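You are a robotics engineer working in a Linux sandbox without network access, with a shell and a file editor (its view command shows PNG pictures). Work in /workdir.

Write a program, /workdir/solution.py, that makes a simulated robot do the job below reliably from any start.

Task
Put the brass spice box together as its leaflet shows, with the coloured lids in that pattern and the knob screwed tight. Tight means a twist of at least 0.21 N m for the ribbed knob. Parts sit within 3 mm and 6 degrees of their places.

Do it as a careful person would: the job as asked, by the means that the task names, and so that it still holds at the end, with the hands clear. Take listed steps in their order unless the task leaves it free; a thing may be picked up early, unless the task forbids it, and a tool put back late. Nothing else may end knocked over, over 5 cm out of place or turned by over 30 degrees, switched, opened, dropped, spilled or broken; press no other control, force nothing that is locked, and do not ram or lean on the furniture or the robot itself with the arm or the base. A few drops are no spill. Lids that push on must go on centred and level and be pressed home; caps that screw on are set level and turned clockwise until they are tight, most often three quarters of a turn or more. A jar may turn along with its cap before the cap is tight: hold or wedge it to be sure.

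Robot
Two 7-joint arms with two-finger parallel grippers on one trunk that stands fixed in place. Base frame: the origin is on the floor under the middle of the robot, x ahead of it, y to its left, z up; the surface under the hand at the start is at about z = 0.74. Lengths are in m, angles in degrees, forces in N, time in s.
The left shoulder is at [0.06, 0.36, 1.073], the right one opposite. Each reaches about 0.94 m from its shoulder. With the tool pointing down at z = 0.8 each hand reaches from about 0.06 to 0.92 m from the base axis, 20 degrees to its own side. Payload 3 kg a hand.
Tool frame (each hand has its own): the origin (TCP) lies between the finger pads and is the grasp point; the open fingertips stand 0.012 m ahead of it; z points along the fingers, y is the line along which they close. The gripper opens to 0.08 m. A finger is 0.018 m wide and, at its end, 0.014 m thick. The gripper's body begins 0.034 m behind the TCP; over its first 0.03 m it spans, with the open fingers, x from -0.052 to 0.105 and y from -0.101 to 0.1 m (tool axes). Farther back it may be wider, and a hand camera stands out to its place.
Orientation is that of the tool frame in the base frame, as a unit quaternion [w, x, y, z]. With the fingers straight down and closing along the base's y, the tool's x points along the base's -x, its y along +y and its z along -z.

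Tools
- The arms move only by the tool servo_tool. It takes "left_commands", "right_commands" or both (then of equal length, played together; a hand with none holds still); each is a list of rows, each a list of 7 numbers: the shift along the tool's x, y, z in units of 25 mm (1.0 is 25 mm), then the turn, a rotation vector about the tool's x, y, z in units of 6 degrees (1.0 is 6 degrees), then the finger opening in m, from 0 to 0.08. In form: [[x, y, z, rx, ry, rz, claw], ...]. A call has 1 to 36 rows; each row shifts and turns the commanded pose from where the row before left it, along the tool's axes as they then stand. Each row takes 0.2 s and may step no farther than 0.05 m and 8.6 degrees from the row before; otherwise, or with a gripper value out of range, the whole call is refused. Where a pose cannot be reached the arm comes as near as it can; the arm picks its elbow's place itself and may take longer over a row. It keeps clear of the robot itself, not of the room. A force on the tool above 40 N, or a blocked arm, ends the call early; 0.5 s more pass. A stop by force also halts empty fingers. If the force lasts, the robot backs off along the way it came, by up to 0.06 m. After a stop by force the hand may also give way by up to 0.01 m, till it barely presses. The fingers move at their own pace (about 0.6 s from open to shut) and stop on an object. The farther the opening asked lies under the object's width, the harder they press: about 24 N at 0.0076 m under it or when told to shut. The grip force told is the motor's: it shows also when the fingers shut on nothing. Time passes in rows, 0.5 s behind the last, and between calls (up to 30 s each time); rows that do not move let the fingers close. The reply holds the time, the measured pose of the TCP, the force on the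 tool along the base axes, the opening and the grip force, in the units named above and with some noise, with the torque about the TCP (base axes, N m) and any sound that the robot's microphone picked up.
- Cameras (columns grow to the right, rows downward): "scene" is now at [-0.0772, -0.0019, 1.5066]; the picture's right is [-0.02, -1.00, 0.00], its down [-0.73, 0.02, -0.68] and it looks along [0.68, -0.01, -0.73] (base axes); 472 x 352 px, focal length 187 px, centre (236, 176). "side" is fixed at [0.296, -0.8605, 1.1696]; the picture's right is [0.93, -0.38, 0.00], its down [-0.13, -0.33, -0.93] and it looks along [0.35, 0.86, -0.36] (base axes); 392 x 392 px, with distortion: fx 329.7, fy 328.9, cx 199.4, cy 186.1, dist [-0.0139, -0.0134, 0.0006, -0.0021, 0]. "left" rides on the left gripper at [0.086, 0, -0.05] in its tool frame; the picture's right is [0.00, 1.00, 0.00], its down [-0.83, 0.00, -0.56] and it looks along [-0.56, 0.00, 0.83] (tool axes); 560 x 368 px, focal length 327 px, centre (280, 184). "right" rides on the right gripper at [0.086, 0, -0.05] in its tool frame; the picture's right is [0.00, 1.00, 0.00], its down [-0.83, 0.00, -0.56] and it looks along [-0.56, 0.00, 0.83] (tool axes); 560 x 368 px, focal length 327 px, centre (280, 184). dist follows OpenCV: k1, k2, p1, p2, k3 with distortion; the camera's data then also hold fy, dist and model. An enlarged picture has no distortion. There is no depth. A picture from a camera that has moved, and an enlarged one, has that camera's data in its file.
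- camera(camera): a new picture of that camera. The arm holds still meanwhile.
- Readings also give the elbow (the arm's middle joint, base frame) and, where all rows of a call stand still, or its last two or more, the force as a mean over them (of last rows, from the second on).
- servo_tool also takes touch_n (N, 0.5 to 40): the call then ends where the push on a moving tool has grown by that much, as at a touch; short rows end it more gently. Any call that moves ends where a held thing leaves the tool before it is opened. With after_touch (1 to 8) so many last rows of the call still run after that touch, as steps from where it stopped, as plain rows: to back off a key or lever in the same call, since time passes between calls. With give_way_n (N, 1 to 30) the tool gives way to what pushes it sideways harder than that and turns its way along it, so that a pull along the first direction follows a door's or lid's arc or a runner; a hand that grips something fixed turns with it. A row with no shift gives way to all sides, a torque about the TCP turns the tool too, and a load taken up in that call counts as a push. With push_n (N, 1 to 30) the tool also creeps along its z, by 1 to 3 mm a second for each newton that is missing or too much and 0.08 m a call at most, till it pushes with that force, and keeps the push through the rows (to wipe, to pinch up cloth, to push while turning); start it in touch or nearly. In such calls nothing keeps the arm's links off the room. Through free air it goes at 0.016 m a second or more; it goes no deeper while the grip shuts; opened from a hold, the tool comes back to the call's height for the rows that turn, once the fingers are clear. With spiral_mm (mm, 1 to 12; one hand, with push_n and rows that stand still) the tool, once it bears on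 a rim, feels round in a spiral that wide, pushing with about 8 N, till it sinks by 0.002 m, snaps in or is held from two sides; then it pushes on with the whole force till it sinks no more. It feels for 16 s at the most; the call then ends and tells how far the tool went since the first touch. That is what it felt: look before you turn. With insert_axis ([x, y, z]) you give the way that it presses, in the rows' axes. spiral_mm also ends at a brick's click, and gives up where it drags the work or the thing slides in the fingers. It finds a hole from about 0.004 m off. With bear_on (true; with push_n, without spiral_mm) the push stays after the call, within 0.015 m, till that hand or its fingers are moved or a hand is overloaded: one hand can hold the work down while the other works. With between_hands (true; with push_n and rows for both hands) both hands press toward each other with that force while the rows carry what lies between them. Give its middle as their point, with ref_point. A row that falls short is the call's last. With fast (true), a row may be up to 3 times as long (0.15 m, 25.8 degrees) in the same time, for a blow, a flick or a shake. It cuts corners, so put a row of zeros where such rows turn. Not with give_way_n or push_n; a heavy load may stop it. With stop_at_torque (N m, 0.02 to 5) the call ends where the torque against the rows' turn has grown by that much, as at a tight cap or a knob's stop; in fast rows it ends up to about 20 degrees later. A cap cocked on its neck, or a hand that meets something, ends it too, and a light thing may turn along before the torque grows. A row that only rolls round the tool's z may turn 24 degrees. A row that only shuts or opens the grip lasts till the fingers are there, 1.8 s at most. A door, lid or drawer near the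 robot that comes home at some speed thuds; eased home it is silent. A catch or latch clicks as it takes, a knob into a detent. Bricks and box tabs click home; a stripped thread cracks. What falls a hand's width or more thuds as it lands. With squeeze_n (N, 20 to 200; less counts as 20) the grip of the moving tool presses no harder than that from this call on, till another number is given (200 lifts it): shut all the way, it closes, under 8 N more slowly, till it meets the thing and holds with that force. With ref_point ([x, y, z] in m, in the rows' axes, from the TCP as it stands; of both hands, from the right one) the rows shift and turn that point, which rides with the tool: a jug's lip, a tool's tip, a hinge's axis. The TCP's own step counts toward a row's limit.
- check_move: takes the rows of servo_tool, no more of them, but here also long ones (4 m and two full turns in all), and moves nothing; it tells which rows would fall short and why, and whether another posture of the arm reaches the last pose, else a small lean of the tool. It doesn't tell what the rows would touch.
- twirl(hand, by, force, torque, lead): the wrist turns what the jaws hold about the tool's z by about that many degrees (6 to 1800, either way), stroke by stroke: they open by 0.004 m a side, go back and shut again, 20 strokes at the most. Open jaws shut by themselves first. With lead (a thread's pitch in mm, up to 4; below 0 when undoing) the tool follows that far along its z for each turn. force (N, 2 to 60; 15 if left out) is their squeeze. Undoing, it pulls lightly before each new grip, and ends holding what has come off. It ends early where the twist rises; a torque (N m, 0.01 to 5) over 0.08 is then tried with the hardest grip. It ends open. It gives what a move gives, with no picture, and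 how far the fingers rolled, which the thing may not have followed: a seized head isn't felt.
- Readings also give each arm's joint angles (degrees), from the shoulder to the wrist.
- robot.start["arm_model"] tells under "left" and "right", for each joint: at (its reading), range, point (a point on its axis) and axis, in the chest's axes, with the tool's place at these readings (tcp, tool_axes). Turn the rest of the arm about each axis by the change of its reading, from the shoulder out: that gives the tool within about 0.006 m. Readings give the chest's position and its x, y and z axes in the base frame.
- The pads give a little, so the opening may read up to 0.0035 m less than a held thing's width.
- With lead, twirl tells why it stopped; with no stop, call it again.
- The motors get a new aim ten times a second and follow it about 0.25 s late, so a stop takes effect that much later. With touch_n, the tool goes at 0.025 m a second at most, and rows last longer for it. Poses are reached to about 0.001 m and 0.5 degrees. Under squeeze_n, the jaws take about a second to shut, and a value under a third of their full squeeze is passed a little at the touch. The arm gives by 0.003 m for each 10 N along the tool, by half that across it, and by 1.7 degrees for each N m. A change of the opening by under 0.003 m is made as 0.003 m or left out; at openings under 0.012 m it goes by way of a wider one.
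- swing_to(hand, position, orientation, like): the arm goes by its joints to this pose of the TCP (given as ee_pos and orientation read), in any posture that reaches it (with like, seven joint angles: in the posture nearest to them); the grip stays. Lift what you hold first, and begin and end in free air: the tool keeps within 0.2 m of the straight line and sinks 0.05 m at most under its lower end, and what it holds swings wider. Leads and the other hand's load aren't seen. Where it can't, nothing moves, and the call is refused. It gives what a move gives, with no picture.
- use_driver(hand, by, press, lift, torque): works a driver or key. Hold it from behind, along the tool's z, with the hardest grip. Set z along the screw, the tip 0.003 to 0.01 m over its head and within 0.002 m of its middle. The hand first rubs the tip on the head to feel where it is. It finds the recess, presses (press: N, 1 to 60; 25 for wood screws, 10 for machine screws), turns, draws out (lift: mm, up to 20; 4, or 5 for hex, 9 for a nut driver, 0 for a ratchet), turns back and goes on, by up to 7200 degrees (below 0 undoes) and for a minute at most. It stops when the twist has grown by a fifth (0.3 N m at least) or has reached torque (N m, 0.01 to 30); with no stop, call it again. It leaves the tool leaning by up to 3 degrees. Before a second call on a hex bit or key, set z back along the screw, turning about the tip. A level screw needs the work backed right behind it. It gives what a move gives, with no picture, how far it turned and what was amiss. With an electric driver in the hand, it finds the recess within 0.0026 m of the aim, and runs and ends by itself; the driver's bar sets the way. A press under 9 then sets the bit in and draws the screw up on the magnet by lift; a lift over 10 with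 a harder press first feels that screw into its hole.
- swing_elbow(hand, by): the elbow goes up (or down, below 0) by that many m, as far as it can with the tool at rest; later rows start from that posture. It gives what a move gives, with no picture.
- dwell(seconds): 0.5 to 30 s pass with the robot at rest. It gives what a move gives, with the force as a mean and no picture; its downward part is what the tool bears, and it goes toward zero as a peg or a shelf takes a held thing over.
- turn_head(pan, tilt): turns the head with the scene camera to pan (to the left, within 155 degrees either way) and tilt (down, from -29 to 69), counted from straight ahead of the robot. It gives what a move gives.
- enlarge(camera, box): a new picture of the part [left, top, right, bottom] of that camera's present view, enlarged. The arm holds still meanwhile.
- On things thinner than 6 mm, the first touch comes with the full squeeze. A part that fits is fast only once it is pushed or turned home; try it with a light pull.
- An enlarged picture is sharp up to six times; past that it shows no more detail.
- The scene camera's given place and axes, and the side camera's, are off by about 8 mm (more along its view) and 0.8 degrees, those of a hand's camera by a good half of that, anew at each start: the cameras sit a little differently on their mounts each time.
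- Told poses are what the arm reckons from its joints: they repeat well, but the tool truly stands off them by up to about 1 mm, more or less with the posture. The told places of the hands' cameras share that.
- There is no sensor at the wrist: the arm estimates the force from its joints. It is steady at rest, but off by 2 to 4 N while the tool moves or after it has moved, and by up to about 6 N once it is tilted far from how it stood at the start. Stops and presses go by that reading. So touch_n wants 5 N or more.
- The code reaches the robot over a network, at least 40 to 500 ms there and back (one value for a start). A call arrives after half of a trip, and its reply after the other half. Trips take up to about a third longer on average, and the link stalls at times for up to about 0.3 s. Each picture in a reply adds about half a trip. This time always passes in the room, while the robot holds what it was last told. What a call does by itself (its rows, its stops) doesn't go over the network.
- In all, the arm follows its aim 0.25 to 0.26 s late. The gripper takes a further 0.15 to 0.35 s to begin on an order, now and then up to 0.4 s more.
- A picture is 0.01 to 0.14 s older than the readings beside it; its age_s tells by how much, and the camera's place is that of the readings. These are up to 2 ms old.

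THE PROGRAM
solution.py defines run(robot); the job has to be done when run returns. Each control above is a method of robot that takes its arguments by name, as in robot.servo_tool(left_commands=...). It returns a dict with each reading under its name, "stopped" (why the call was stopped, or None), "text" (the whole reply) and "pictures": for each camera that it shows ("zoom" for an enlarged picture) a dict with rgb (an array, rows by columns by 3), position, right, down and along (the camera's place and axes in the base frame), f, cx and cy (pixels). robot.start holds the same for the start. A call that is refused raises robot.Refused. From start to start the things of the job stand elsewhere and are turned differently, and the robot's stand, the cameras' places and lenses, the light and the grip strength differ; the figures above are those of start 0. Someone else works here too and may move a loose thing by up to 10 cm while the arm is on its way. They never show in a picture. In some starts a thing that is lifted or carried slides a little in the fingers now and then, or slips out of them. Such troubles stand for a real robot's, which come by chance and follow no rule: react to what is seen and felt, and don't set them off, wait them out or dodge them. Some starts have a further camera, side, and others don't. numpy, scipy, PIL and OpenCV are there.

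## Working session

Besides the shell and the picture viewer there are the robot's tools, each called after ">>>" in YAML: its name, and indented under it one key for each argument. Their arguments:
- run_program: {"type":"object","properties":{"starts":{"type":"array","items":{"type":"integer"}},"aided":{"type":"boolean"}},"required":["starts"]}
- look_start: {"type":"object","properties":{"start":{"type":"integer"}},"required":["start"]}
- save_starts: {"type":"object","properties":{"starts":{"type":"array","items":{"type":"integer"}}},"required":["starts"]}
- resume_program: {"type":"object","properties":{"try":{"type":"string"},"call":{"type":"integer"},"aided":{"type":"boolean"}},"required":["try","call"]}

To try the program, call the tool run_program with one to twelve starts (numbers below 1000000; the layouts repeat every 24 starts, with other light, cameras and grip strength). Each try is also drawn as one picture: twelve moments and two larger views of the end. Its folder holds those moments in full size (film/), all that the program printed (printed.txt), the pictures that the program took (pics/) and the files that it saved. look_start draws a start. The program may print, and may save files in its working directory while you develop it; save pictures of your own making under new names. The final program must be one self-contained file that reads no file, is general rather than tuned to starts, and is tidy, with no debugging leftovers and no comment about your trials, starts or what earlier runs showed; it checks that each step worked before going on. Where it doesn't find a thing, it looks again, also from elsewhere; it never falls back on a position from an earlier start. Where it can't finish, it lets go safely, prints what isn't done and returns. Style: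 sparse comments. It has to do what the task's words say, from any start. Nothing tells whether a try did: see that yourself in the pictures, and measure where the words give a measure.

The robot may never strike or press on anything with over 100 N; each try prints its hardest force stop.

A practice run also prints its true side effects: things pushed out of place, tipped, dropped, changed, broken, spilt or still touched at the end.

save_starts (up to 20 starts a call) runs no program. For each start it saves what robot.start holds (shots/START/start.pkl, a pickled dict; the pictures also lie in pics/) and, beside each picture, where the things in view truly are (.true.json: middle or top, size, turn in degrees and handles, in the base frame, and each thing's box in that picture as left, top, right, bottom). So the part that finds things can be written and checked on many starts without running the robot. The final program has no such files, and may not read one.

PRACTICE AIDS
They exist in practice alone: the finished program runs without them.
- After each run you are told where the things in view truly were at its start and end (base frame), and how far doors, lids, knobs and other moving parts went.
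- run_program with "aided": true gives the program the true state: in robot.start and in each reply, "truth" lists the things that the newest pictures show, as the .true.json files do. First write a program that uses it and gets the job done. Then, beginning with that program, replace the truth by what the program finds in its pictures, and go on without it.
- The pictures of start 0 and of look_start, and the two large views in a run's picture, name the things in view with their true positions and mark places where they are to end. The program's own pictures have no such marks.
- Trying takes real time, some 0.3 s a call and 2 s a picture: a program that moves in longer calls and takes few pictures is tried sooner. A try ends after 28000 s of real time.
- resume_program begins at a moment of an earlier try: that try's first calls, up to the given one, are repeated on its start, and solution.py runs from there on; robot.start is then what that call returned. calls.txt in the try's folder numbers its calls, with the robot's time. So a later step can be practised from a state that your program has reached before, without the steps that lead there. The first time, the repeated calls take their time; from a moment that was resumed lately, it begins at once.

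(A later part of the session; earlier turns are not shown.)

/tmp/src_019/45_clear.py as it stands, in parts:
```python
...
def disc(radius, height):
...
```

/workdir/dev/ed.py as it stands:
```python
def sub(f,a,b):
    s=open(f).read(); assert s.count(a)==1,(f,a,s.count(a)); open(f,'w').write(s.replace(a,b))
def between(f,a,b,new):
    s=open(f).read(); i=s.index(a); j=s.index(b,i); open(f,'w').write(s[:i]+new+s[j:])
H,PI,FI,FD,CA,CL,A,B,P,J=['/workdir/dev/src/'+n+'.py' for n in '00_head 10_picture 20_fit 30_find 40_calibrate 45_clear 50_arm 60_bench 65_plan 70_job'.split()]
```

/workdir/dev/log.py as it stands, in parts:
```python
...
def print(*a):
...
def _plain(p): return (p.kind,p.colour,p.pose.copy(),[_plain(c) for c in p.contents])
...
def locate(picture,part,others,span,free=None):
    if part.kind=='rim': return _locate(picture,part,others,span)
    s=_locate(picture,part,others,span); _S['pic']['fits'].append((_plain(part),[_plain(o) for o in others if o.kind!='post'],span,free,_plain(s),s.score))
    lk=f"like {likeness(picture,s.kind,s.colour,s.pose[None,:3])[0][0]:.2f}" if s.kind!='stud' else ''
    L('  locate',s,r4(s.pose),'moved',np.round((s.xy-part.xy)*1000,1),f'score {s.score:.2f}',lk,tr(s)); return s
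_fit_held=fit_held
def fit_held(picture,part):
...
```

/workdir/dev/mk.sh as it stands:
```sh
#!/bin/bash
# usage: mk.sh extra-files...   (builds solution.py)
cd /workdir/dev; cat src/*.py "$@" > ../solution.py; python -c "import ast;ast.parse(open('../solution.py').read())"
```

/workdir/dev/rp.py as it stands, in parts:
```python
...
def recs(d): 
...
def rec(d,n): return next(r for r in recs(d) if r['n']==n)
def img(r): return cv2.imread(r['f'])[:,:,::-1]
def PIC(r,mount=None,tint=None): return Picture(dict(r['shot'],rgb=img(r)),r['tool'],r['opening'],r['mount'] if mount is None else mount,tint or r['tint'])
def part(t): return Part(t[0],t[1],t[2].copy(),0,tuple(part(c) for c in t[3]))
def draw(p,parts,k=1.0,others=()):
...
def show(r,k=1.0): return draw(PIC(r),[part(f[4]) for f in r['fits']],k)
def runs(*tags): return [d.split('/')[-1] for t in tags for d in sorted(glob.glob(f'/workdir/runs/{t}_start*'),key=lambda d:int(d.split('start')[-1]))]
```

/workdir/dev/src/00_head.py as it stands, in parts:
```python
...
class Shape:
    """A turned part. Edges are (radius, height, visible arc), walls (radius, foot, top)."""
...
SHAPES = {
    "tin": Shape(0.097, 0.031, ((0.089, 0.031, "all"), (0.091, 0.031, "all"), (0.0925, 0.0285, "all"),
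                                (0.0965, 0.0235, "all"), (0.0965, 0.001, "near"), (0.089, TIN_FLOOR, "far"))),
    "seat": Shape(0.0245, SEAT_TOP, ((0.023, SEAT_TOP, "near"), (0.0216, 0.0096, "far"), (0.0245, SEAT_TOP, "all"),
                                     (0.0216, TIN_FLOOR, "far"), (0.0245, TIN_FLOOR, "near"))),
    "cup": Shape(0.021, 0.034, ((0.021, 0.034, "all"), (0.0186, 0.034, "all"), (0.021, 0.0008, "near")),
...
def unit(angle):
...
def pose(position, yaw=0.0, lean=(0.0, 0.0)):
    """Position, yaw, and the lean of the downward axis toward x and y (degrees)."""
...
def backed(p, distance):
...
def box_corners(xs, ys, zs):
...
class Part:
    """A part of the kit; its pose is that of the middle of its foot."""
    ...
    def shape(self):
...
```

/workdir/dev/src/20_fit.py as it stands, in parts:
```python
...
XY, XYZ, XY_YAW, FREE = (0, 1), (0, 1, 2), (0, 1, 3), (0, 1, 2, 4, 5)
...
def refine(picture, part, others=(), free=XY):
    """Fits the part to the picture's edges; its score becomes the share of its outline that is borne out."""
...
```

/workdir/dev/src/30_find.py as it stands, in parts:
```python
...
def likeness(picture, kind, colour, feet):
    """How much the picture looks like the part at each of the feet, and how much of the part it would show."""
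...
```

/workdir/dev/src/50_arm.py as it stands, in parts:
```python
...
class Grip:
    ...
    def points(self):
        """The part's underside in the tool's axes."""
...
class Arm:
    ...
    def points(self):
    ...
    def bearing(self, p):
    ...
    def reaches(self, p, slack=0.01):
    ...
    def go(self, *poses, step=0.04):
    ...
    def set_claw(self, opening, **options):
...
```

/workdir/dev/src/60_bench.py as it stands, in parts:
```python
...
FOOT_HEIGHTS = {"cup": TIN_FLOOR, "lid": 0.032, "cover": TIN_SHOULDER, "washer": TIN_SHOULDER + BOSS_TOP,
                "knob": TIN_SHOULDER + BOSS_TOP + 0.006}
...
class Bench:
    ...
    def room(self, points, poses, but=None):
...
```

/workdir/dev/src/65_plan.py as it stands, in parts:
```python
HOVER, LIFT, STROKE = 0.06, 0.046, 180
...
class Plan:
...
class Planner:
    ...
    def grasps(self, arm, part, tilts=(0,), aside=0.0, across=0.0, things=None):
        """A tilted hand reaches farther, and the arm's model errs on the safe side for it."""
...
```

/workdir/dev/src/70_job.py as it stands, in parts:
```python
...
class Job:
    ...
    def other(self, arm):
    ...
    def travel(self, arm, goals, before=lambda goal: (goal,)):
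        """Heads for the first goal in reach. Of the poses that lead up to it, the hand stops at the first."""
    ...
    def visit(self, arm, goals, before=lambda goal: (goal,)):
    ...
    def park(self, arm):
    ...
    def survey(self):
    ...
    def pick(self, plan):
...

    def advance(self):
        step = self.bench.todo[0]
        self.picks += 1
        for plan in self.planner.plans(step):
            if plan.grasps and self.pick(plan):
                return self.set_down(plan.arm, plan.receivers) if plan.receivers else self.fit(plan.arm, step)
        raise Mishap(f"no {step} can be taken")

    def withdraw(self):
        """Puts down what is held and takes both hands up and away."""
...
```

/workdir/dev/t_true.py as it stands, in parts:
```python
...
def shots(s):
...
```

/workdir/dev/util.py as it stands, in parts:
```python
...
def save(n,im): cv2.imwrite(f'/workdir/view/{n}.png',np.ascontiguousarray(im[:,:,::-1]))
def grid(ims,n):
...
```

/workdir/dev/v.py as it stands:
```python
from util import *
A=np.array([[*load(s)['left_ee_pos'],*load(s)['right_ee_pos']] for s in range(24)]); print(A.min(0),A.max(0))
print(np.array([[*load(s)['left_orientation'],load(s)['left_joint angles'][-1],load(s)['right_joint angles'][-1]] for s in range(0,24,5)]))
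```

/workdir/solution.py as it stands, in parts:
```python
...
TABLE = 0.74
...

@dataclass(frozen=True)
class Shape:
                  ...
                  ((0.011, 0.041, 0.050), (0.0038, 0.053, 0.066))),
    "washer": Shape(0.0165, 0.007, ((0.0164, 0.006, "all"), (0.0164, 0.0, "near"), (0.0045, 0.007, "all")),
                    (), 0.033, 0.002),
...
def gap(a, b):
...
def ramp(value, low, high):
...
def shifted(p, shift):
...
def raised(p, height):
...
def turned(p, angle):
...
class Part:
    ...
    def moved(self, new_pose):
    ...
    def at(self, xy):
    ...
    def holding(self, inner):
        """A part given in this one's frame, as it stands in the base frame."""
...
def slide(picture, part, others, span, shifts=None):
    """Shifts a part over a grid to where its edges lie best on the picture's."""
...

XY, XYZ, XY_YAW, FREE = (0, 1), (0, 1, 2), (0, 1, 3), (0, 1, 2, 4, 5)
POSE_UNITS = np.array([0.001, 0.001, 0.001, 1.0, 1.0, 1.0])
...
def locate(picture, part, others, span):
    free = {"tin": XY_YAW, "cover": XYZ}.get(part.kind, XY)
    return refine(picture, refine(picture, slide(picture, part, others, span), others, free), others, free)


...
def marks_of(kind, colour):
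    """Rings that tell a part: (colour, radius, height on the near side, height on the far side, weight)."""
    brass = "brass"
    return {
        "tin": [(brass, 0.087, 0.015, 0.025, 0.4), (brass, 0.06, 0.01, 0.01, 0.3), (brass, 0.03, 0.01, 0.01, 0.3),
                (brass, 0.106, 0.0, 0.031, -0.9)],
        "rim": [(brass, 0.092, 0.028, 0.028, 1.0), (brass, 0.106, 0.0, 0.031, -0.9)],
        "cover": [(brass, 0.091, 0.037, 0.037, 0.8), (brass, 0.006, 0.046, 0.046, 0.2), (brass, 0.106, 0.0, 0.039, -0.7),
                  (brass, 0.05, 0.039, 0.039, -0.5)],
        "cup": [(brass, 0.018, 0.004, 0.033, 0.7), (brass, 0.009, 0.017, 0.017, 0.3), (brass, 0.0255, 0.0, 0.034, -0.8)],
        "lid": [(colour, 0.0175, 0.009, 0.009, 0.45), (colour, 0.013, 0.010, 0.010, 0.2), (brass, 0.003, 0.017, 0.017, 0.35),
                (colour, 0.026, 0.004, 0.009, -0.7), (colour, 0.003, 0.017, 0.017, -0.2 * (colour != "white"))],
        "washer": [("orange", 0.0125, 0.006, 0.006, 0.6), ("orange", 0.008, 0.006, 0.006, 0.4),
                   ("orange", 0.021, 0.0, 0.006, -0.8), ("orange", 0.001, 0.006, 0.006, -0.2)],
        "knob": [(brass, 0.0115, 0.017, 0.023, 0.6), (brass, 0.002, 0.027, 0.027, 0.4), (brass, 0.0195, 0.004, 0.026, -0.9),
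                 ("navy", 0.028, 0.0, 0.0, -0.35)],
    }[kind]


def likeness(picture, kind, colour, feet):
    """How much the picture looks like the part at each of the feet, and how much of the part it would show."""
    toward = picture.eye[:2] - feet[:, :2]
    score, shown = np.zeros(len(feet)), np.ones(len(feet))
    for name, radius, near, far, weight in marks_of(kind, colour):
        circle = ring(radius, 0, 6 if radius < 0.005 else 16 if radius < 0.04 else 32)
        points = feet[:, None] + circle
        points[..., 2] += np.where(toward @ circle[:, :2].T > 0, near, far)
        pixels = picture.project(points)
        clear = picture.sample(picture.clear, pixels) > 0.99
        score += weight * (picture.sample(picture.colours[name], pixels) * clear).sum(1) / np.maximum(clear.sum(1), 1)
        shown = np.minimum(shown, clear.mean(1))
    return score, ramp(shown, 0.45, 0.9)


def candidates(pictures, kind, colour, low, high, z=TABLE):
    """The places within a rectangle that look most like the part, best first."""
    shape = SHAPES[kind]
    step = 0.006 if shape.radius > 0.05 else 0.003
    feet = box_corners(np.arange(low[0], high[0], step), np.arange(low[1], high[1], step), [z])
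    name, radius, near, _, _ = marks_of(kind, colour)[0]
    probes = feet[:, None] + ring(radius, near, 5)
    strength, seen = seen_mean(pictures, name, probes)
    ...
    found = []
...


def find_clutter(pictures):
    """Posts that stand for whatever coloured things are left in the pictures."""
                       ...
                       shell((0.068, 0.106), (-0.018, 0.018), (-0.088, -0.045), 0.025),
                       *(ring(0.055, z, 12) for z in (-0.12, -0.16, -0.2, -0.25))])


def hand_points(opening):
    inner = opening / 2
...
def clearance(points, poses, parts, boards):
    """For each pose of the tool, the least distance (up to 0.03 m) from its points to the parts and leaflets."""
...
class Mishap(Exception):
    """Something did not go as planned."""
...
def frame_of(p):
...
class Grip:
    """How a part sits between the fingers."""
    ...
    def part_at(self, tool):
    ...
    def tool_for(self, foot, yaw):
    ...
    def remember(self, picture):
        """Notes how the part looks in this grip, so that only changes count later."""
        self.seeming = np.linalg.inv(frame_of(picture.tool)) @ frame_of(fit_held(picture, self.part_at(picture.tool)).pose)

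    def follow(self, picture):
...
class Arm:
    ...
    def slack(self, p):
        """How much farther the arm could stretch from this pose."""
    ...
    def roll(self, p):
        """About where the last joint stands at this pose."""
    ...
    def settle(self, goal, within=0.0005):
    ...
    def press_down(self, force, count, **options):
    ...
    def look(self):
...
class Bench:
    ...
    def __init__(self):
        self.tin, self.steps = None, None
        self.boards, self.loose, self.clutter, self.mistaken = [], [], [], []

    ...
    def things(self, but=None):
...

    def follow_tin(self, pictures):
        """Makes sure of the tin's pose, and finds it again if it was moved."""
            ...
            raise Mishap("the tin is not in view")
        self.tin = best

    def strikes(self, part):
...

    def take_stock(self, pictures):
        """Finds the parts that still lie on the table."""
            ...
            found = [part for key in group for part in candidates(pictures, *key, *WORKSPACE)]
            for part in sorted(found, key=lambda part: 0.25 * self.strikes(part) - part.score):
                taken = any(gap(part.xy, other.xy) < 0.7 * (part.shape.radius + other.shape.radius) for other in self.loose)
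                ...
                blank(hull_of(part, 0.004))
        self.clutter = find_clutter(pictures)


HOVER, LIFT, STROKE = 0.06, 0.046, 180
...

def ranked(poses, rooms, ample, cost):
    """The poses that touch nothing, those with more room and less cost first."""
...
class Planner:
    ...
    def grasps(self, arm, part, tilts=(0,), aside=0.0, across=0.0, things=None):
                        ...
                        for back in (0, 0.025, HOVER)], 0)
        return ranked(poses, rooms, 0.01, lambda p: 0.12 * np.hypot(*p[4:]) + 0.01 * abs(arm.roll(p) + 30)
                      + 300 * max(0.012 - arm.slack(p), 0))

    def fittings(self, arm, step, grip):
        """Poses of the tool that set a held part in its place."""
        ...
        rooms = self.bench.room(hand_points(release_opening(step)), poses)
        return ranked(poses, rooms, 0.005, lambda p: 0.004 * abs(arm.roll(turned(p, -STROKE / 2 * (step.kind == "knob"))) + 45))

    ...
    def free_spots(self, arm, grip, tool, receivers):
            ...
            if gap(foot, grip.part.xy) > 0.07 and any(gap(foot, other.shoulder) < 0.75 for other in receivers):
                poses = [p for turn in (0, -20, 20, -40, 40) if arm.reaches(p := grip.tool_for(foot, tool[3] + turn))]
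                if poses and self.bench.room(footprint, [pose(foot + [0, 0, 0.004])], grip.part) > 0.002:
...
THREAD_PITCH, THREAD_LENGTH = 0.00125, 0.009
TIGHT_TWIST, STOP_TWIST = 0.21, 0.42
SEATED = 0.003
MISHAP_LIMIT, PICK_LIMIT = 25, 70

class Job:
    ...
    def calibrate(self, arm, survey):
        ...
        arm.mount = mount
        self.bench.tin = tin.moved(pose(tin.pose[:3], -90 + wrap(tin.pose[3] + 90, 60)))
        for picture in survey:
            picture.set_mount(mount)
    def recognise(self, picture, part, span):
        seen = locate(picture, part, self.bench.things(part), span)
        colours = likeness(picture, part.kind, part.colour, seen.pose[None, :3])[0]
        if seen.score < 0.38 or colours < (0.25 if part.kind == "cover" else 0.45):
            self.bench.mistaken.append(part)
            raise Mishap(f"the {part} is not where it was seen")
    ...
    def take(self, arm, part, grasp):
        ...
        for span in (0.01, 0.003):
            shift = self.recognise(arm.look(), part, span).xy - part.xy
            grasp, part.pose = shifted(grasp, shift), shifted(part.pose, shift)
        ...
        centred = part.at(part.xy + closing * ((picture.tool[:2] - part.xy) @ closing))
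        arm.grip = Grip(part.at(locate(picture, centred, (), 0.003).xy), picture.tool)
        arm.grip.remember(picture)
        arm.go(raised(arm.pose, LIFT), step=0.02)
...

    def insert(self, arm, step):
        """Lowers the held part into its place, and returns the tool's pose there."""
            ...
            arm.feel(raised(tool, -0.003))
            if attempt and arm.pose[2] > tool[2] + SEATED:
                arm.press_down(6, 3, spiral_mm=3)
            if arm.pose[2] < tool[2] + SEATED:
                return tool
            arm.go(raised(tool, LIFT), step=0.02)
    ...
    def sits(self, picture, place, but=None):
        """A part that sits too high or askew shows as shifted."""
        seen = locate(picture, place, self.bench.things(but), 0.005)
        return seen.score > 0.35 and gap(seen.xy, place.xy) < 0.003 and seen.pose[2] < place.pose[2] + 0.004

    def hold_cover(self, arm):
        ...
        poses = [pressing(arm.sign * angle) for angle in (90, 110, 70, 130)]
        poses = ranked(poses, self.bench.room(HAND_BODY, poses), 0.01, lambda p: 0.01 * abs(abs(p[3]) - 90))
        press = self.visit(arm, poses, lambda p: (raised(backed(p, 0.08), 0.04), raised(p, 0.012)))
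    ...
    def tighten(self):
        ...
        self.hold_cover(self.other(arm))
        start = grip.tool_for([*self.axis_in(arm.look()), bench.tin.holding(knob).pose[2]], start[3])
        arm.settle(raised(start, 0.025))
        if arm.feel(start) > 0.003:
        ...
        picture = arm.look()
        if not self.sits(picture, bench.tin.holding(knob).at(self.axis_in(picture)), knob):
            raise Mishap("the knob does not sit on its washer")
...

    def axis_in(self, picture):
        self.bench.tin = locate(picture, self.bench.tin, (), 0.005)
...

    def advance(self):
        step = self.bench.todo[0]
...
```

View /workdir/view/a.png

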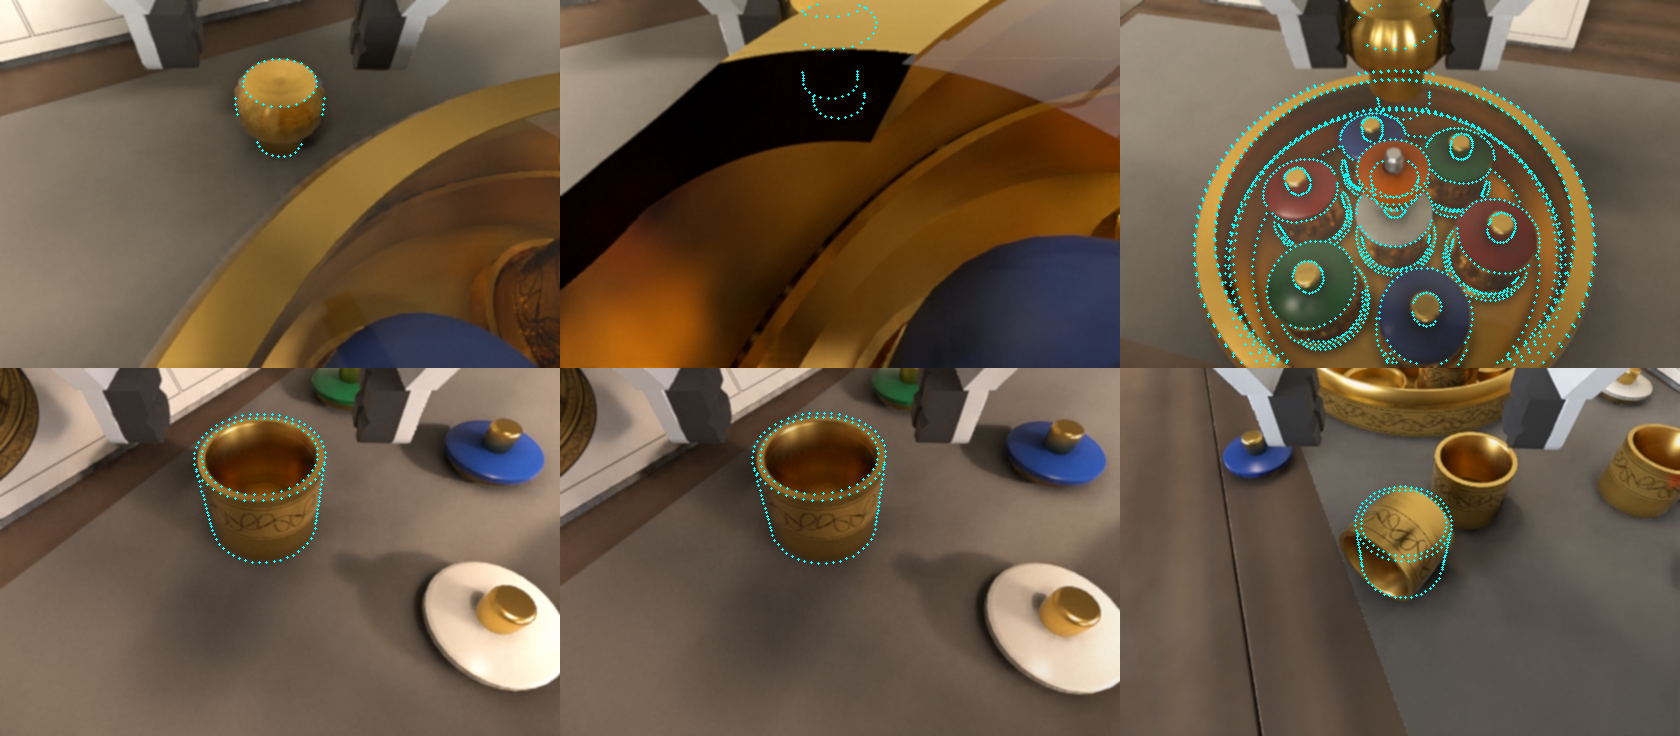

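```bash
cd /workdir/dev; cat > t_a.py <<'E'
from rp import *
from collections import defaultdict
S=defaultdict(list)
for d in runs('020'):
    line=defaultdict(list)
    for r in recs(d):
        for f in r['fits']:
            q=part(f[0])
            if f[3]=='held' or q.kind in('tin','cover') or q.pose[2]>0.741: continue
            p=PIC(r); oth=[part(o) for o in f[1]]
            a=part(f[4]); b=refine(p,refine(p,a,oth,XYZ),oth,XYZ)
            if likeness(p,q.kind,q.colour,a.pose[None,:3])[0]<0.72: k='false'
            else: k=q.kind
            ph='far' if f[2]==0.01 else 'near' if r['opening']>q.shape.grip_width+0.005 else 'shut'
            S[k,ph].append((f[5],b.score,(b.pose[2]-0.74)*1000))
            if k in('cup','lid') and ph!='shut': line[r['side'][0],k,ph].append((b.pose[2]-0.74)*1000)
    print(d[4:],' '.join(f"{k[0]}.{k[1]}.{k[2]} {np.mean(v):.1f}±{np.std(v):.1f}" for k,v in sorted(line.items())))
for k,v in sorted(S.items()):
    v=np.array(v); print(k,len(v),'XY',np.percentile(v[:,0],[0,5,50,100]).round(2),'XYZ',np.percentile(v[:,1],[0,5,50,100]).round(2),'dz',np.percentile(v[:,2],[0,50,100]).round(1))
E
python t_a.py; grep CAL ../runs/020_start24/log.txt | cut -c1-150
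```

```text
start24 l.cup.far -1.7±1.6 l.cup.near -1.8±1.7 l.lid.far 1.2±0.0 r.cup.far -0.2±0.1 r.cup.near -0.3±0.2 r.lid.far -0.5±0.2 r.lid.near -0.3±0.2
start26 l.cup.far -0.4±0.0 l.cup.near -0.2±0.0 l.lid.far 0.0±0.1 l.lid.near -0.2±0.0 r.cup.far -0.4±0.2 r.cup.near -0.4±0.1 r.lid.far 0.2±0.1 r.lid.near 0.2±0.1
start30 l.lid.far 0.3±0.0 l.lid.near -0.1±0.1 r.cup.far -0.2±0.2 r.cup.near -0.3±0.2 r.lid.far -0.3±0.1 r.lid.near -0.4±0.2
start33 l.cup.far 0.2±0.2 l.cup.near 0.3±0.0 r.cup.far -0.3±0.2 r.cup.near -0.3±0.1
start34 l.cup.far -1.2±0.0 l.cup.near -1.3±0.0 l.lid.far 0.0±0.0 l.lid.near -0.1±0.0 r.cup.far 0.0±0.4 r.cup.near 0.0±0.3 r.lid.far 0.5±0.7 r.lid.near 0.5±0.6
start40 l.cup.far -0.2±0.0 l.cup.near -0.3±0.0 l.lid.far 0.0±0.0 l.lid.near -0.3±0.0 r.cup.far 0.1±0.0 r.cup.near -0.1±0.1 r.lid.far 0.5±0.4 r.lid.near 0.3±0.2
start43 l.cup.far -0.5±0.0 l.cup.near -0.7±0.0 l.lid.far 0.8±0.1 l.lid.near 0.3±0.1 r.cup.far -0.8±0.1 r.cup.near -0.8±0.3 r.lid.far -1.0±0.3 r.lid.near -0.9±0.1
start44 r.cup.far -0.2±0.2 r.cup.near -0.3±0.2 r.lid.far -0.5±0.9 r.lid.near -0.6±0.3
start45 l.lid.far 0.3±0.0 r.cup.far -0.4±0.1 r.cup.near -0.5±0.0 r.lid.far -0.4±0.2 r.lid.near -0.6±0.1
('cup', 'far') 70 XY [0.4  0.72 0.84 0.99] XYZ [0.71 0.75 0.85 0.99] dz [-2.9 -0.3  0.6]
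('cup', 'near') 71 XY [0.3  0.52 0.81 0.97] XYZ [0.73 0.75 0.84 0.97] dz [-3.1 -0.4  0.6]
('cup', 'shut') 69 XY [0.41 0.54 0.71 0.99] XYZ [0.57 0.71 0.8  0.99] dz [-1.5 -0.5  0.5]
('false', 'far') 22 XY [0.   0.05 0.18 1.  ] XYZ [0.   0.05 0.23 1.  ] dz [-2.9 -0.2  4.2]
('false', 'near') 12 XY [0.36 0.55 0.85 0.93] XYZ [0.43 0.64 0.87 0.95] dz [-0.6 -0.1  2. ]
('false', 'shut') 13 XY [0.   0.29 0.65 0.98] XYZ [0.   0.42 0.93 1.  ] dz [-0.2  1.1  1.9]
('knob', 'far') 9 XY [0.23 0.43 0.77 0.9 ] XYZ [0.25 0.45 0.76 0.9 ] dz [-1.4  0.1  0.8]
('knob', 'near') 8 XY [0.64 0.65 0.72 0.81] XYZ [0.63 0.66 0.71 0.82] dz [-0.3 -0.2  0.4]
('knob', 'shut') 7 XY [0.61 0.64 0.77 0.93] XYZ [0.64 0.67 0.83 0.89] dz [-0.7 -0.2  0.1]
('lid', 'far') 61 XY [0.65 0.71 0.82 0.96] XYZ [0.67 0.72 0.84 0.96] dz [-2.6 -0.1  1.9]
('lid', 'near') 52 XY [0.5  0.64 0.83 0.97] XYZ [0.67 0.72 0.84 0.99] dz [-1.2 -0.2  1.6]
('lid', 'shut') 59 XY [0.51 0.57 0.78 1.  ] XYZ [0.5  0.59 0.8  1.  ] dz [-1.4 -0.3  2.9]
('washer', 'far') 9 XY [0.66 0.68 0.82 0.96] XYZ [0.91 0.92 0.96 0.98] dz [0.8 1.8 2.3]
('washer', 'near') 8 XY [0.58 0.61 0.74 0.95] XYZ [0.84 0.86 0.96 1.  ] dz [0.8 1.2 1.7]
[38 45s] CAL left [-5.1 -1.4  0.4] [-0.24 -0.16 -0.13] (0.4851 -0.0017 0.7400 -105.8 0.0 0.0) 0.55 T[err 0.1 -0.7 dz 0.0 tilt 0]
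[52 75s] CAL right [ 1.6 -0.2 -2.8] [-0.55 -0.28  0.2 ] (0.4856 -0.0014 0.7400 -105.5 0.0 0.0) 0.65 T[err 0.6 -0.4 dz 0.0 tilt 0]
```

```bash
cd /workdir; for d in runs/020_start{26,30,34,40,43,45,44}; do grep -A7 "IN knob" $d/log.txt | awk -v d=${d##*start} 'NR==1{printf "%s %s | ",d,substr($0,index($0,"off"),24)} NR>1&&/stop_at_torque|squeeze/{match($0,/\(.*\)/); split(substr($0,RSTART+1),a," "); match($0,/F \[[^]]*\]/); printf "%s %s; ",a[3],substr($0,RSTART,RLENGTH)} END{print ""}'; done; for k in cup "lid" cover washer; do echo -n "$k z-off: "; cat runs/020*/log.txt | grep -E "\] IN ([a-z]+ )?$k" | sed -E 's/.*off \[([^]]*)\].*/\1/' | awk '{print $3}' | sort -n | awk '{a[NR]=$1} END{print NR,a[1],a[int(NR*.1)+1],a[int(NR/2)+1],a[int(NR*.9)+1],a[NR]}'; done; grep -c spiral runs/020*/log.txt | tr '\n' ' '
```

```text
26 off [-0.4 -0.  -0.5] roo | 0.8494 F [-0.3, 1.3, -0.5]; 0.8503 F [-0.2, 2.7, -0.1]; 
30 off [ 0.3 -0.1 -0.9] roo | 0.8494 F [7.1, 0.4, -0.7]; 0.8496 F [2.2, 0.6, 0.7]; 
34 off [-0.1  0.1 -0.6] roo | 0.8497 F [2.3, -0.6, -2.0]; 0.8501 F [1.4, -0.3, -1.3]; 
40 off [-0.9 -0.3 -2.6] roo | 0.8507 F [5.5, -2.3, -1.0]; 0.8509 F [0.2, -1.4, 1.2]; 
43 off [-0.1 -0.2 -0.6] roo | 0.8505 F [-5.4, 0.6, -2.6]; 0.8506 F [0.7, 1.2, -1.5]; 0.8501 F [-0.2, 1.2, -2.0]; 
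45 off [-0.3 -0.  -0.6] roo | 0.8496 F [-0.5, 0.0, 2.0]; 0.8497 F [1.6, 0.2, 1.4]; 
44 off [ 0.  -0.4  1. ] roo | 0.8517 F [-1.6, 1.2, 9.2]; 0.8517 F [1.3, -0.2, 0.2]; 
cup z-off: 62 -2.3 -0.4 -0.1 0.1 0.5
lid z-off: 53 -0.8 -0.5 -0.1 0. 0.2
cover z-off: 7 -0.3 -0.3 -0.1 0.2 0.2
washer z-off: 7 -1.5 -1.5 -1.1 -0.6 -0.6
runs/020_start24/log.txt:0 runs/020_start26/log.txt:0 runs/020_start30/log.txt:0 runs/020_start33/log.txt:0 runs/020_start34/log.txt:0 runs/020_start40/log.txt:0 runs/020_start43/log.txt:0 runs/020_start44/log.txt:0 runs/020_start45/log.txt:0 
```

```bash
cd /workdir/dev; cat > t_a.py <<'E'
from rp import *
R=recs('020_start24'); i=max(k for k,r in enumerate(R) if r['n']<=239)
ps=[PIC(r) for r in R[i-5:i+1]]
for p in ps: print([x.round(2) for x in likeness(p,'cover','brass',np.array([[0.598,0.251,0.74]]))],end=' ')
save('a',grid([cv2.resize(draw(p,[Part('cover','brass',pose((0.598,0.251,0.74)))]),None,fx=.75,fy=.75) for p in ps],3))
# washer shape
W=[]
for d in runs('020'):
    for r in recs(d):
        for f in r['fits']:
            q=part(f[4])
            if f[3]!='held' and q.kind=='washer' and q.pose[2]<0.741 and r['opening']>0.04: W.append((PIC(r),q))
for R0,H,Hh in ((0.0164,0.006,0.007),(0.0166,0.006,0.007),(0.0166,0.0065,0.007),(0.0165,0.0065,0.007),(0.0165,0.007,0.007),(0.0166,0.007,0.0075)):
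    SHAPES['washer']=Shape(0.0165,0.007,((R0,H,'all'),(R0,0.0,'near'),(0.0045,Hh,'all')),(),0.033,0.002)
    o=np.array([((b:=refine(p,refine(p,q,(),XYZ),(),XYZ)).score,(b.pose[2]-.74)*1000,p.eye[2]>0.86) for p,q in W])
    print('\n',R0,H,Hh,o[o[:,2]==1].mean(0).round(2),o[o[:,2]==0].mean(0).round(2),end='')
E
python t_a.py
```

```text
[array([0.]), array([0.])] [array([0.]), array([0.])] [array([0.]), array([0.])] [array([0.99]), array([0.32])] [array([0.8]), array([0.])] [array([0.93]), array([0.])] 
 0.0164 0.006 0.007 [0.95 1.97 1.  ] [0.95 1.23 0.  ]
 0.0166 0.006 0.007 [0.95 0.51 1.  ] [0.95 0.41 0.  ]
 0.0166 0.0065 0.007 [ 0.92 -0.1   1.  ] [ 0.89 -0.28  0.  ]
 0.0165 0.0065 0.007 [0.91 0.58 1.  ] [0.89 0.16 0.  ]
 0.0165 0.007 0.007 [ 0.77 -0.48  1.  ] [ 0.59 -0.86  0.  ]
 0.0166 0.007 0.0075 [ 0.87 -0.97  1.  ] [ 0.8  -1.25  0.  ]
```

View /workdir/view/a.png

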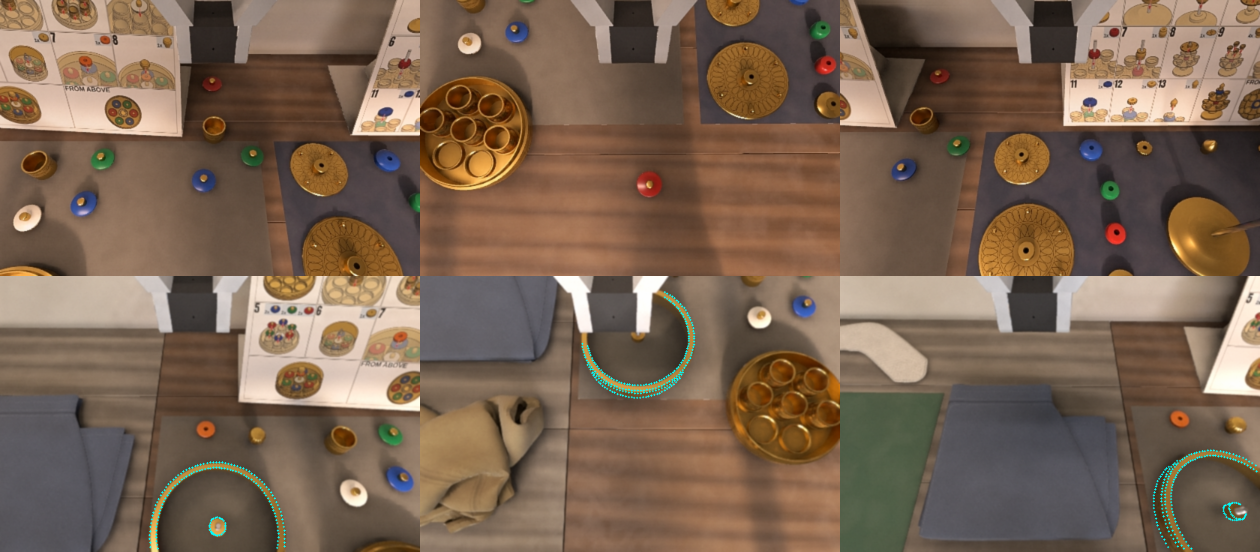

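```bash
cd /workdir; python - <<'E'
import glob,re,numpy as np
from collections import defaultdict
S=defaultdict(list)
for d in sorted(glob.glob('runs/020_*')+glob.glob('runs/019_*')):
    for l in open(d+'/log.txt'):
        if 'SURVEY' in l:
            for k,x,y,s in re.findall(r'(\w+(?: lid| washer)?) \[ ?([\d.]+) +(-?[\d.]+) *\] ([\d.]+)',l):
                S[k.split()[-1] if 'white' not in k else 'white'].append((float(s),float(x),float(y),d[5:8]+'_'+d.split('start')[1]))
for k,v in S.items():
    low=sorted({(round(s,1),round(x,2),round(y,2),d) for s,x,y,d in v if s<0.83})
    print(k,len(v),np.percentile([a[0] for a in v],[5,25,50]).round(2),len(low),[a for a in low if a[2]>-0.43][:14],'| mat',max([a[0] for a in v if a[2]<-0.43],default=0))
E
```

```text
cover 94 [0.52 0.93 0.94] 8 [(0.5, 0.6, 0.25, '019_0'), (0.5, 0.6, 0.25, '020_24'), (0.5, 0.6, 0.26, '020_24'), (0.6, 0.62, 0.24, '019_6'), (0.7, 0.5, 0.29, '019_10'), (0.7, 0.57, 0.39, '019_9'), (0.7, 0.63, 0.35, '019_2'), (0.8, 0.6, 0.26, '019_0')] | mat 0
knob 138 [0.61 1.   1.  ] 8 [(0.5, 0.47, 0.45, '020_44'), (0.5, 0.48, 0.44, '020_44'), (0.6, 0.48, 0.45, '020_44')] | mat 0.69
cup 212 [0.52 0.91 0.96] 24 [(0.5, 0.71, -0.33, '020_33'), (0.7, 0.41, -0.15, '020_44'), (0.7, 0.53, -0.02, '020_33'), (0.8, 0.53, -0.01, '020_33'), (0.8, 0.54, -0.06, '020_33'), (0.8, 0.54, -0.05, '020_33')] | mat 0.96
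white 54 [0.96 0.97 0.97] 1 [(0.8, 0.75, 0.2, '019_2')] | mat 0
lid 380 [0.81 0.87 0.92] 18 [(0.7, 0.4, -0.02, '019_2'), (0.7, 0.74, -0.05, '019_2'), (0.8, 0.45, 0.06, '019_2'), (0.8, 0.45, 0.06, '020_26'), (0.8, 0.47, 0.25, '019_9'), (0.8, 0.68, -0.06, '019_0'), (0.8, 0.68, -0.06, '020_24'), (0.8, 0.72, -0.26, '020_24'), (0.8, 0.74, -0.05, '019_2'), (0.8, 0.76, -0.12, '019_2'), (0.8, 0.76, 0.11, '019_6'), (0.8, 0.77, -0.17, '020_44'), (0.8, 0.78, -0.14, '020_45'), (0.8, 0.78, -0.13, '019_21')] | mat 0
washer 128 [0.76 0.8  0.8 ] 17 [(0.7, 0.88, 0.35, '019_16'), (0.7, 0.88, 0.35, '020_40'), (0.8, 0.7, 0.18, '020_43'), (0.8, 0.72, 0.34, '019_10'), (0.8, 0.72, 0.34, '020_34'), (0.8, 0.75, 0.1, '019_21'), (0.8, 0.75, 0.1, '020_45'), (0.8, 0.76, 0.2, '019_6'), (0.8, 0.76, 0.2, '020_30'), (0.8, 0.76, 0.3, '019_9'), (0.8, 0.77, 0.27, '019_0'), (0.8, 0.77, 0.27, '020_24'), (0.8, 0.77, 0.39, '019_2'), (0.8, 0.77, 0.39, '020_26')] | mat 0
```

```bash
cd /workdir; python - <<'E'
import glob,re
for d in sorted(glob.glob('runs/020_*')+glob.glob('runs/019_*')):
    o=set()
    for l in open(d+'/log.txt'):
        if 'SURVEY' in l:
            for k,x,y,s in re.findall(r'(\w+(?: lid| washer)?) \[ ?([\d.]+) +(-?[\d.]+) *\] ([\d.]+)',l):
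                if float(y)<-0.43 and float(s)>0.68: o.add((k,x,y,s))
    if o: print(d,o)
E
grep -A1 SURVEY runs/020_start44/log.txt | grep -o "knob \[[^;]*" | tr '\n' ' '; ls runs/020_start44/film
```

```text
runs/019_start2 {('cup', '0.529', '-0.518', '0.90')}
runs/019_start6 {('cup', '0.529', '-0.611', '0.69')}
runs/019_start9 {('cup', '0.532', '-0.47', '0.96')}
runs/020_start24 {('cup', '0.529', '-0.62', '0.93'), ('cup', '0.529', '-0.62', '0.92')}
runs/020_start33 {('cup', '0.532', '-0.47', '0.96'), ('cup', '0.526', '-0.464', '0.74'), ('cup', '0.526', '-0.458', '0.69')}
runs/020_start44 {('knob', '0.541', '-0.617', '0.69')}
knob [0.736 0.01 ] 1.00 knob [ 0.541 -0.617] 0.69 MISSING Counter() knob [ 0.535 -0.599] 0.61 MISSING Counter() knob [ 0.538 -0.617] 0.60 MISSING Counter() knob [ 0.517 -0.617] 0.52 MISSING Counter() knob [0.478 0.439] 0.52 MISSING Counter() knob [ 0.517 -0.62 ] 0.60 MISSING Counter() knob [0.466 0.454] 0.52 MISSING Counter() knob [0.484 0.448] 0.58 MISSING Counter() knob [ 0.541 -0.596] 0.64 MISSING Counter() knob [ 0.517 -0.62 ] 0.60 MISSING Counter() 00_0s.png
01_39s.png
02_84s.png
03_121s.png
04_172s.png
05_240s.png
06_299s.png
07_412s.png
08_564s.png
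09_694s.png
10_812s.png
11_919s.png
```

```bash
cd /workdir/dev; cat > t_a.py <<'E'
from rp import *
ims=[show(rec('020_start33',126)),show(rec('020_start24',285))]
im=cv2.imread('../runs/020_start44/film/11_919s.png')[:,:,::-1]; print(im.shape)
R=recs('020_start44'); i=max(k for k,r in enumerate(R) if r['n']<=540)
ims+=[img(R[i-4])[::-1,::-1]]
save('a',grid(ims,3))
E
python t_a.py
```

```text
(400, 640, 3)
```

View /workdir/view/a.png

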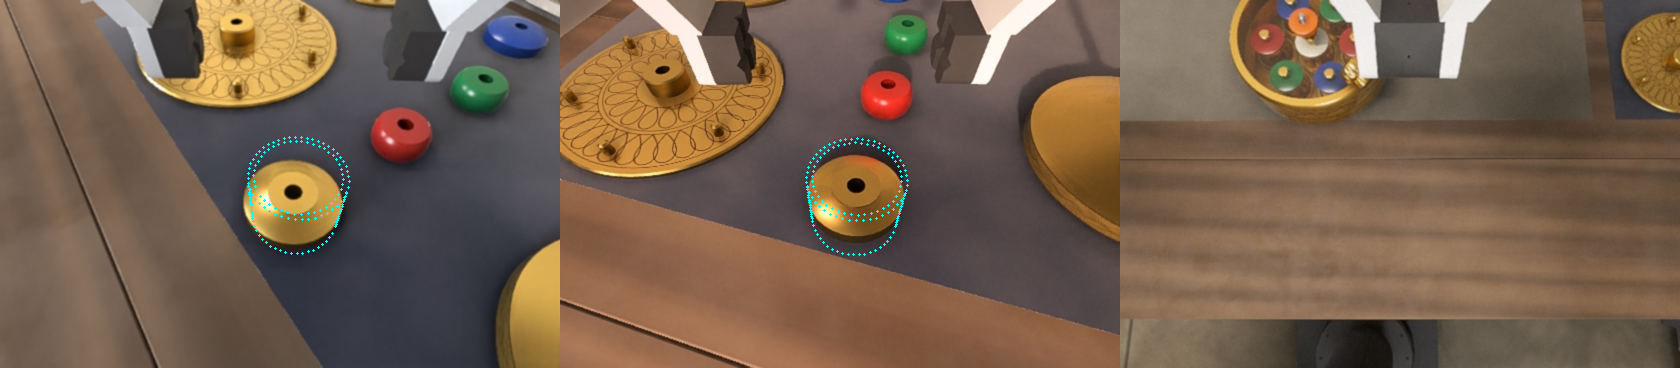

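```bash
cd /workdir/dev; python - <<'E'
from ed import *
sub(H,'((0.0164, 0.006, "all"), (0.0164, 0.0, "near"), (0.0045, 0.007, "all"))','((0.0166, 0.0063, "all"), (0.0166, 0.0, "near"), (0.0045, 0.007, "all"))')
sub(FI,"XY, XYZ, XY_YAW, FREE = (0, 1), (0, 1, 2), (0, 1, 3), (0, 1, 2, 4, 5)","XY, XYZ, XYZ_YAW, FREE = (0, 1), (0, 1, 2), (0, 1, 2, 3), (0, 1, 2, 4, 5)")
sub(FI,'''    free = {"tin": XY_YAW, "cover": XYZ}.get(part.kind, XY)
''','''    """The height is fitted too, as the arm's reckoning of it is off by a few millimetres at long reach."""
    free = XYZ_YAW if part.kind == "tin" else XYZ
''')
sub(FD,'''(brass, 0.009, 0.017, 0.017, 0.3), (brass, 0.0255, 0.0, 0.034, -0.8)],''','''(brass, 0.009, 0.017, 0.017, 0.3), (brass, 0.0255, 0.0, 0.034, -0.8),
                ("navy", 0.034, 0.0, 0.0, -0.35)],''')
between(FD,"    score, shown = np.zeros","    for name, radius","    score, shown = np.zeros(len(feet)), []\n")
between(FD,"        shown = np.minimum(shown","def candidates",'''        shown.append(clear.mean(1))
    large = SHAPES[kind].radius > 0.05
    return score, ramp(np.mean(shown, 0), 0.3, 0.8) if large else ramp(np.min(shown, 0), 0.45, 0.9)


''')
sub(A,'''        self.seeming = np.linalg.inv(frame_of(picture.tool)) @ frame_of(fit_held(picture, self.part_at(picture.tool)).pose)
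''','''        seen = fit_held(picture, self.part_at(picture.tool))
        if seen.score > 0.5:
            self.seeming = np.linalg.inv(frame_of(picture.tool)) @ frame_of(seen.pose)
''')
sub(B,"        self.boards, self.loose, self.clutter, self.mistaken = [], [], [], []","        self.boards, self.loose, self.clutter, self.foreign, self.mistaken = [], [], [], [], []")
sub(B,"        self.tin = best\n","        self.place_tin(best)\n")
sub(B,"    def follow_tin",'''    def place_tin(self, seen):
        self.tin = seen.moved([*seen.xy, TABLE, *seen.pose[3:]])

    def follow_tin''')
sub(B,'''            for part in sorted(found, key''','''            for part in found:
                part.score -= 0.25 * self.is_foreign(part)
            for part in sorted(found, key''')
sub(B,"    def take_stock",'''    def is_foreign(self, part):
        """Whether something that is not of this kit stood here from the beginning."""
        return any(gap(part.xy, post.xy) < 0.012 for post in self.foreign)

    def take_stock''')
sub(B,"        self.clutter = find_clutter(pictures)\n","        self.clutter = find_clutter(pictures)\n        self.foreign = self.foreign or self.clutter\n")
sub(CL,"def hand_points(",'''SIGHT_LINE = np.linspace((0.086, 0.0, -0.05), (0.025, 0.0, 0.005), 6)


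def hand_points(''')
sub(CL,"""-0.2, -0.25))])


SIGHT""","""-0.2, -0.25))])
SIGHT""")
between(P,"        return ranked(poses, rooms, 0.01, lambda p: 0.12","    def fittings",'''        blind = clearance(SIGHT_LINE, poses, things, ()) < 0.003
        return ranked(poses, rooms, 0.01, 6 * blind + [0.12 * np.hypot(*p[4:]) + 0.01 * abs(arm.roll(p) + 30)
                                                       + 300 * max(0.012 - arm.slack(p), 0) for p in poses])

''')
between(P,"def ranked","@dataclass",'''def ranked(poses, rooms, ample, costs):
    """The poses that touch nothing, those with more room and less cost first."""
    merits = np.minimum(rooms, ample) * 1000 - costs
    return [poses[index] for index in np.argsort(-merits) if rooms[index] > 0.001]


''')
sub(P,'''        return ranked(poses, rooms, 0.005, lambda p: 0.004 * abs(arm.roll(turned(p, -STROKE / 2 * (step.kind == "knob"))) + 45))''',
'''        midway = -STROKE / 2 if step.kind == "knob" else 0
        return ranked(poses, rooms, 0.005, [0.004 * abs(arm.roll(turned(p, midway)) + 45) for p in poses])''')
sub(J,"0.01, lambda p: 0.01 * abs(abs(p[3]) - 90))","0.01, [0.01 * abs(abs(p[3]) - 90) for p in poses])")
sub(P,"for turn in (0, -20, 20, -40, 40) if","for turn in sorted(range(-120, 121, 20), key=abs)\n                         if")

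between(J,"        seen = locate(picture, part, self.bench.things(part), span)","            self.bench.mistaken",'''        seen = locate(picture, part, self.bench.things(part), span)
        colours = likeness(picture, part.kind, part.colour, seen.pose[None, :3])[0]
        if seen.score < 0.45 or colours < (0.25 if part.kind == "cover" else 0.45):
''')
sub(J,"self.recognise(arm.look(), part, span).xy - part.xy","(self.recognise(arm.look(), part, span).pose - part.pose)[:3]")
sub(J,'''        arm.grip = Grip(part.at(locate(picture, centred, (), 0.003).xy), picture.tool)
''','''        seen = locate(picture, centred, (), 0.003)
        arm.grip = Grip(seen if seen.score > 0.5 else centred, picture.tool)
''')
between(J,"        bench.tin = tin\n","    def insert",'''        bench.place_tin(tin)
        place = tin.holding(step)
        if step.kind in ("cup", "cover"):
            return place.pose[:3]
        kind = "cup" if step.kind == "lid" else "cover"
        below = next(inner for inner in tin.contents if inner.kind == kind and gap(inner.xy, step.xy) < 0.01)
        others, seen = [*bench.things(below), held], tin.holding(below)
        if kind == "cover":
            seen = replace(locate(picture, seen, others, 0.003), kind="stud")
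        seen = refine(picture, refine(picture, slide(picture, seen, others, 0.002), others), others)
        if seen.score < 0.3:
            raise Mishap(f"the {below} is not where it was put")
        return seen.pose[:3] + [0, 0, step.pose[2] - below.pose[2] + THREAD_LENGTH * (step.kind == "knob")]

''')
sub(J,'''            if attempt and arm.pose[2] > tool[2] + SEATED:
                arm.press_down(6, 3, spiral_mm=3)
            if arm.pose[2] < tool[2] + SEATED:
''','''            home = tool[2] + (0.0006 + 0.0005 * attempt if step.kind == "knob" else 0.003)
            if attempt and arm.pose[2] > home:
                arm.press_down(6, 3, spiral_mm=3)
            if arm.pose[2] < home:
''')
sub(J,"SEATED = 0.003\n","")
sub(J,"seen.pose[2] < place.pose[2] + 0.004","seen.pose[2] < place.pose[2] + 0.003")
sub(J,'''        """A part that sits too high or askew shows as shifted."""
''','')
between(J,"        start = grip.tool_for([*self.axis_in","        arm.settle(raised(start, 0.025))",'''        start = grip.tool_for(self.knob_place(arm.look()).pose[:3], start[3])
''')
sub(J,"bench.tin.holding(knob).at(self.axis_in(picture)), knob)","self.knob_place(picture), knob)")
between(J,"    def axis_in","    def advance",'''    def knob_place(self, picture):
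        """Where the knob belongs when it is screwed home, measured on the cover."""
        bench = self.bench
        cover, _, knob = bench.steps[-3:]
        bench.place_tin(locate(picture, bench.tin, (), 0.005))
        seen = locate(picture, bench.tin.holding(cover), bench.things(cover), 0.002)
        if seen.score < 0.3:
            raise Mishap("the cover is not where it was put")
        return knob.moved(raised(seen.pose, knob.pose[2] - cover.pose[2]))

''')
L='/workdir/dev/log.py'
sub(L,"np.round((s.xy-part.xy)*1000,1)","np.round((s.pose-part.pose)[:3]*1000,1)")
E
./mk.sh log.py; grep -n "XY_YAW" ../solution.py; python -m pyflakes ../solution.py 2>&1 | head -5
```

```text
python3.13: No module named pyflakes
```

```bash
cd /workdir/dev; python - <<'E'
from ed import *
sub(J,"    def advance(self):",'''    def look_around(self, arm, spot):
        """Pictures of a spot from three sides."""
        self.park(self.other(arm))
        arm.set_claw(0.0)
        pictures, outward, tilts = [], arm.bearing(spot), np.array([0, 15, 30, 45])
        for turn in (60, -45, -150):
            poses = [backed(pose(spot, outward + arm.sign * turn, tilt * unit(outward)), 0.11) for tilt in tilts]
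            rooms = self.bench.room(arm.points(), poses) * [arm.reaches(p) for p in poses]
            if self.travel(arm, ranked(poses, rooms, 0.01, 0.1 * tilts)) is not None:
                pictures.append(arm.look())
        return pictures

    def advance(self):''')
E
cat > e10.py <<'E'
def run(robot):
    job=Job(robot); b=job.bench; rng=np.random.default_rng(int(abs(robot.start['right_ee_pos'][0])*1e4)); shots=[]
    def grab(kind):
        for part in sorted([p for p in b.loose if p.kind==kind and not getattr(p,'x',0)],key=lambda p:gap(p.xy,b.tin.xy)):
            arm=min(job.arms,key=lambda a:gap(a.shoulder,part.xy))
            if job.pick(Plan(arm,part,job.planner.grasps(arm,part))): return arm,part
    def record(arm,spot,kind,what):
        arm=min(job.arms,key=lambda a:gap(a.shoulder,spot)); k=len(_rec); job.look_around(arm,spot)
        shots.append((what,kind,np.array(spot),[r['n'] for r in _rec[k:]],_plain(b.tin),[_plain(p) for p in b.loose]))
    def toss(kind):
        arm,part=grab(kind)
        feet=sorted(box_corners(np.arange(0.4,0.62,0.02),np.arange(-0.3,0.31,0.02),[TABLE]),key=lambda f:gap(f,part.xy))
        foot=next(f for f in feet if b.room(disc(0.05,0),[pose(f+[0,0,0.004])])>0.002)
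        yaw=arm.bearing(foot)+arm.sign*rng.uniform(-190,-150)
        tilt={'cup':-78,'lid':-100,'knob':-70,'washer':-88}[kind]
        job.visit(arm,[pose(foot+[0,0,0.075+0.02*(kind=='lid')],yaw,(tilt+e)*unit(yaw)) for e in (0,8)]+[pose(foot+[0,0,0.09],yaw+arm.sign*e,tilt*unit(yaw+arm.sign*e)) for e in (30,60,90)])
        arm.set_claw(0.07); arm.go(raised(arm.pose,0.05))
        q=Part('cup','brass',pose(foot)); q.x=1; b.loose.append(q); record(arm,foot+[0,0,0.015],kind,'table')
    def spill(kind):
        arm,part=grab(kind); xy=b.tin.xy+rng.uniform(0.015,0.065)*unit(rng.uniform(0,360))
        job.visit(arm,[arm.grip.tool_for([*xy,TABLE+FOOT_HEIGHTS[kind]+LIFT],arm.bearing(xy)-30*arm.sign)])
        arm.set_claw(0.07); arm.go(raised(arm.pose,0.05)); record(arm,np.r_[b.tin.xy,TABLE+0.03],kind,'tin')
    try:
        job.survey()
        mode=rng.integers(2)
        for _ in range(3+3*mode):
            try: job.advance()
            except Mishap as m: L('PRINT',m); job.withdraw(); job.survey()
        for f,k in [(toss,'cup')]*(1-mode)+[(toss,'lid'),(toss,'lid'),(toss,'knob'),(toss,'lid'),(toss,'washer'),(spill,'cup'),(spill,'lid'),(spill,'lid')]:
            try: f(k)
            except (Mishap,TypeError,StopIteration) as m: L('PRINT',repr(m)); job.withdraw()
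        job.withdraw(); job.survey()
    except Exception: L(traceback.format_exc())
    pickle.dump(_rec,open('rec.pkl','wb')); pickle.dump(shots,open('shots.pkl','wb'))
E
./mk.sh log.py e10.py
```

```text
(no output)
```

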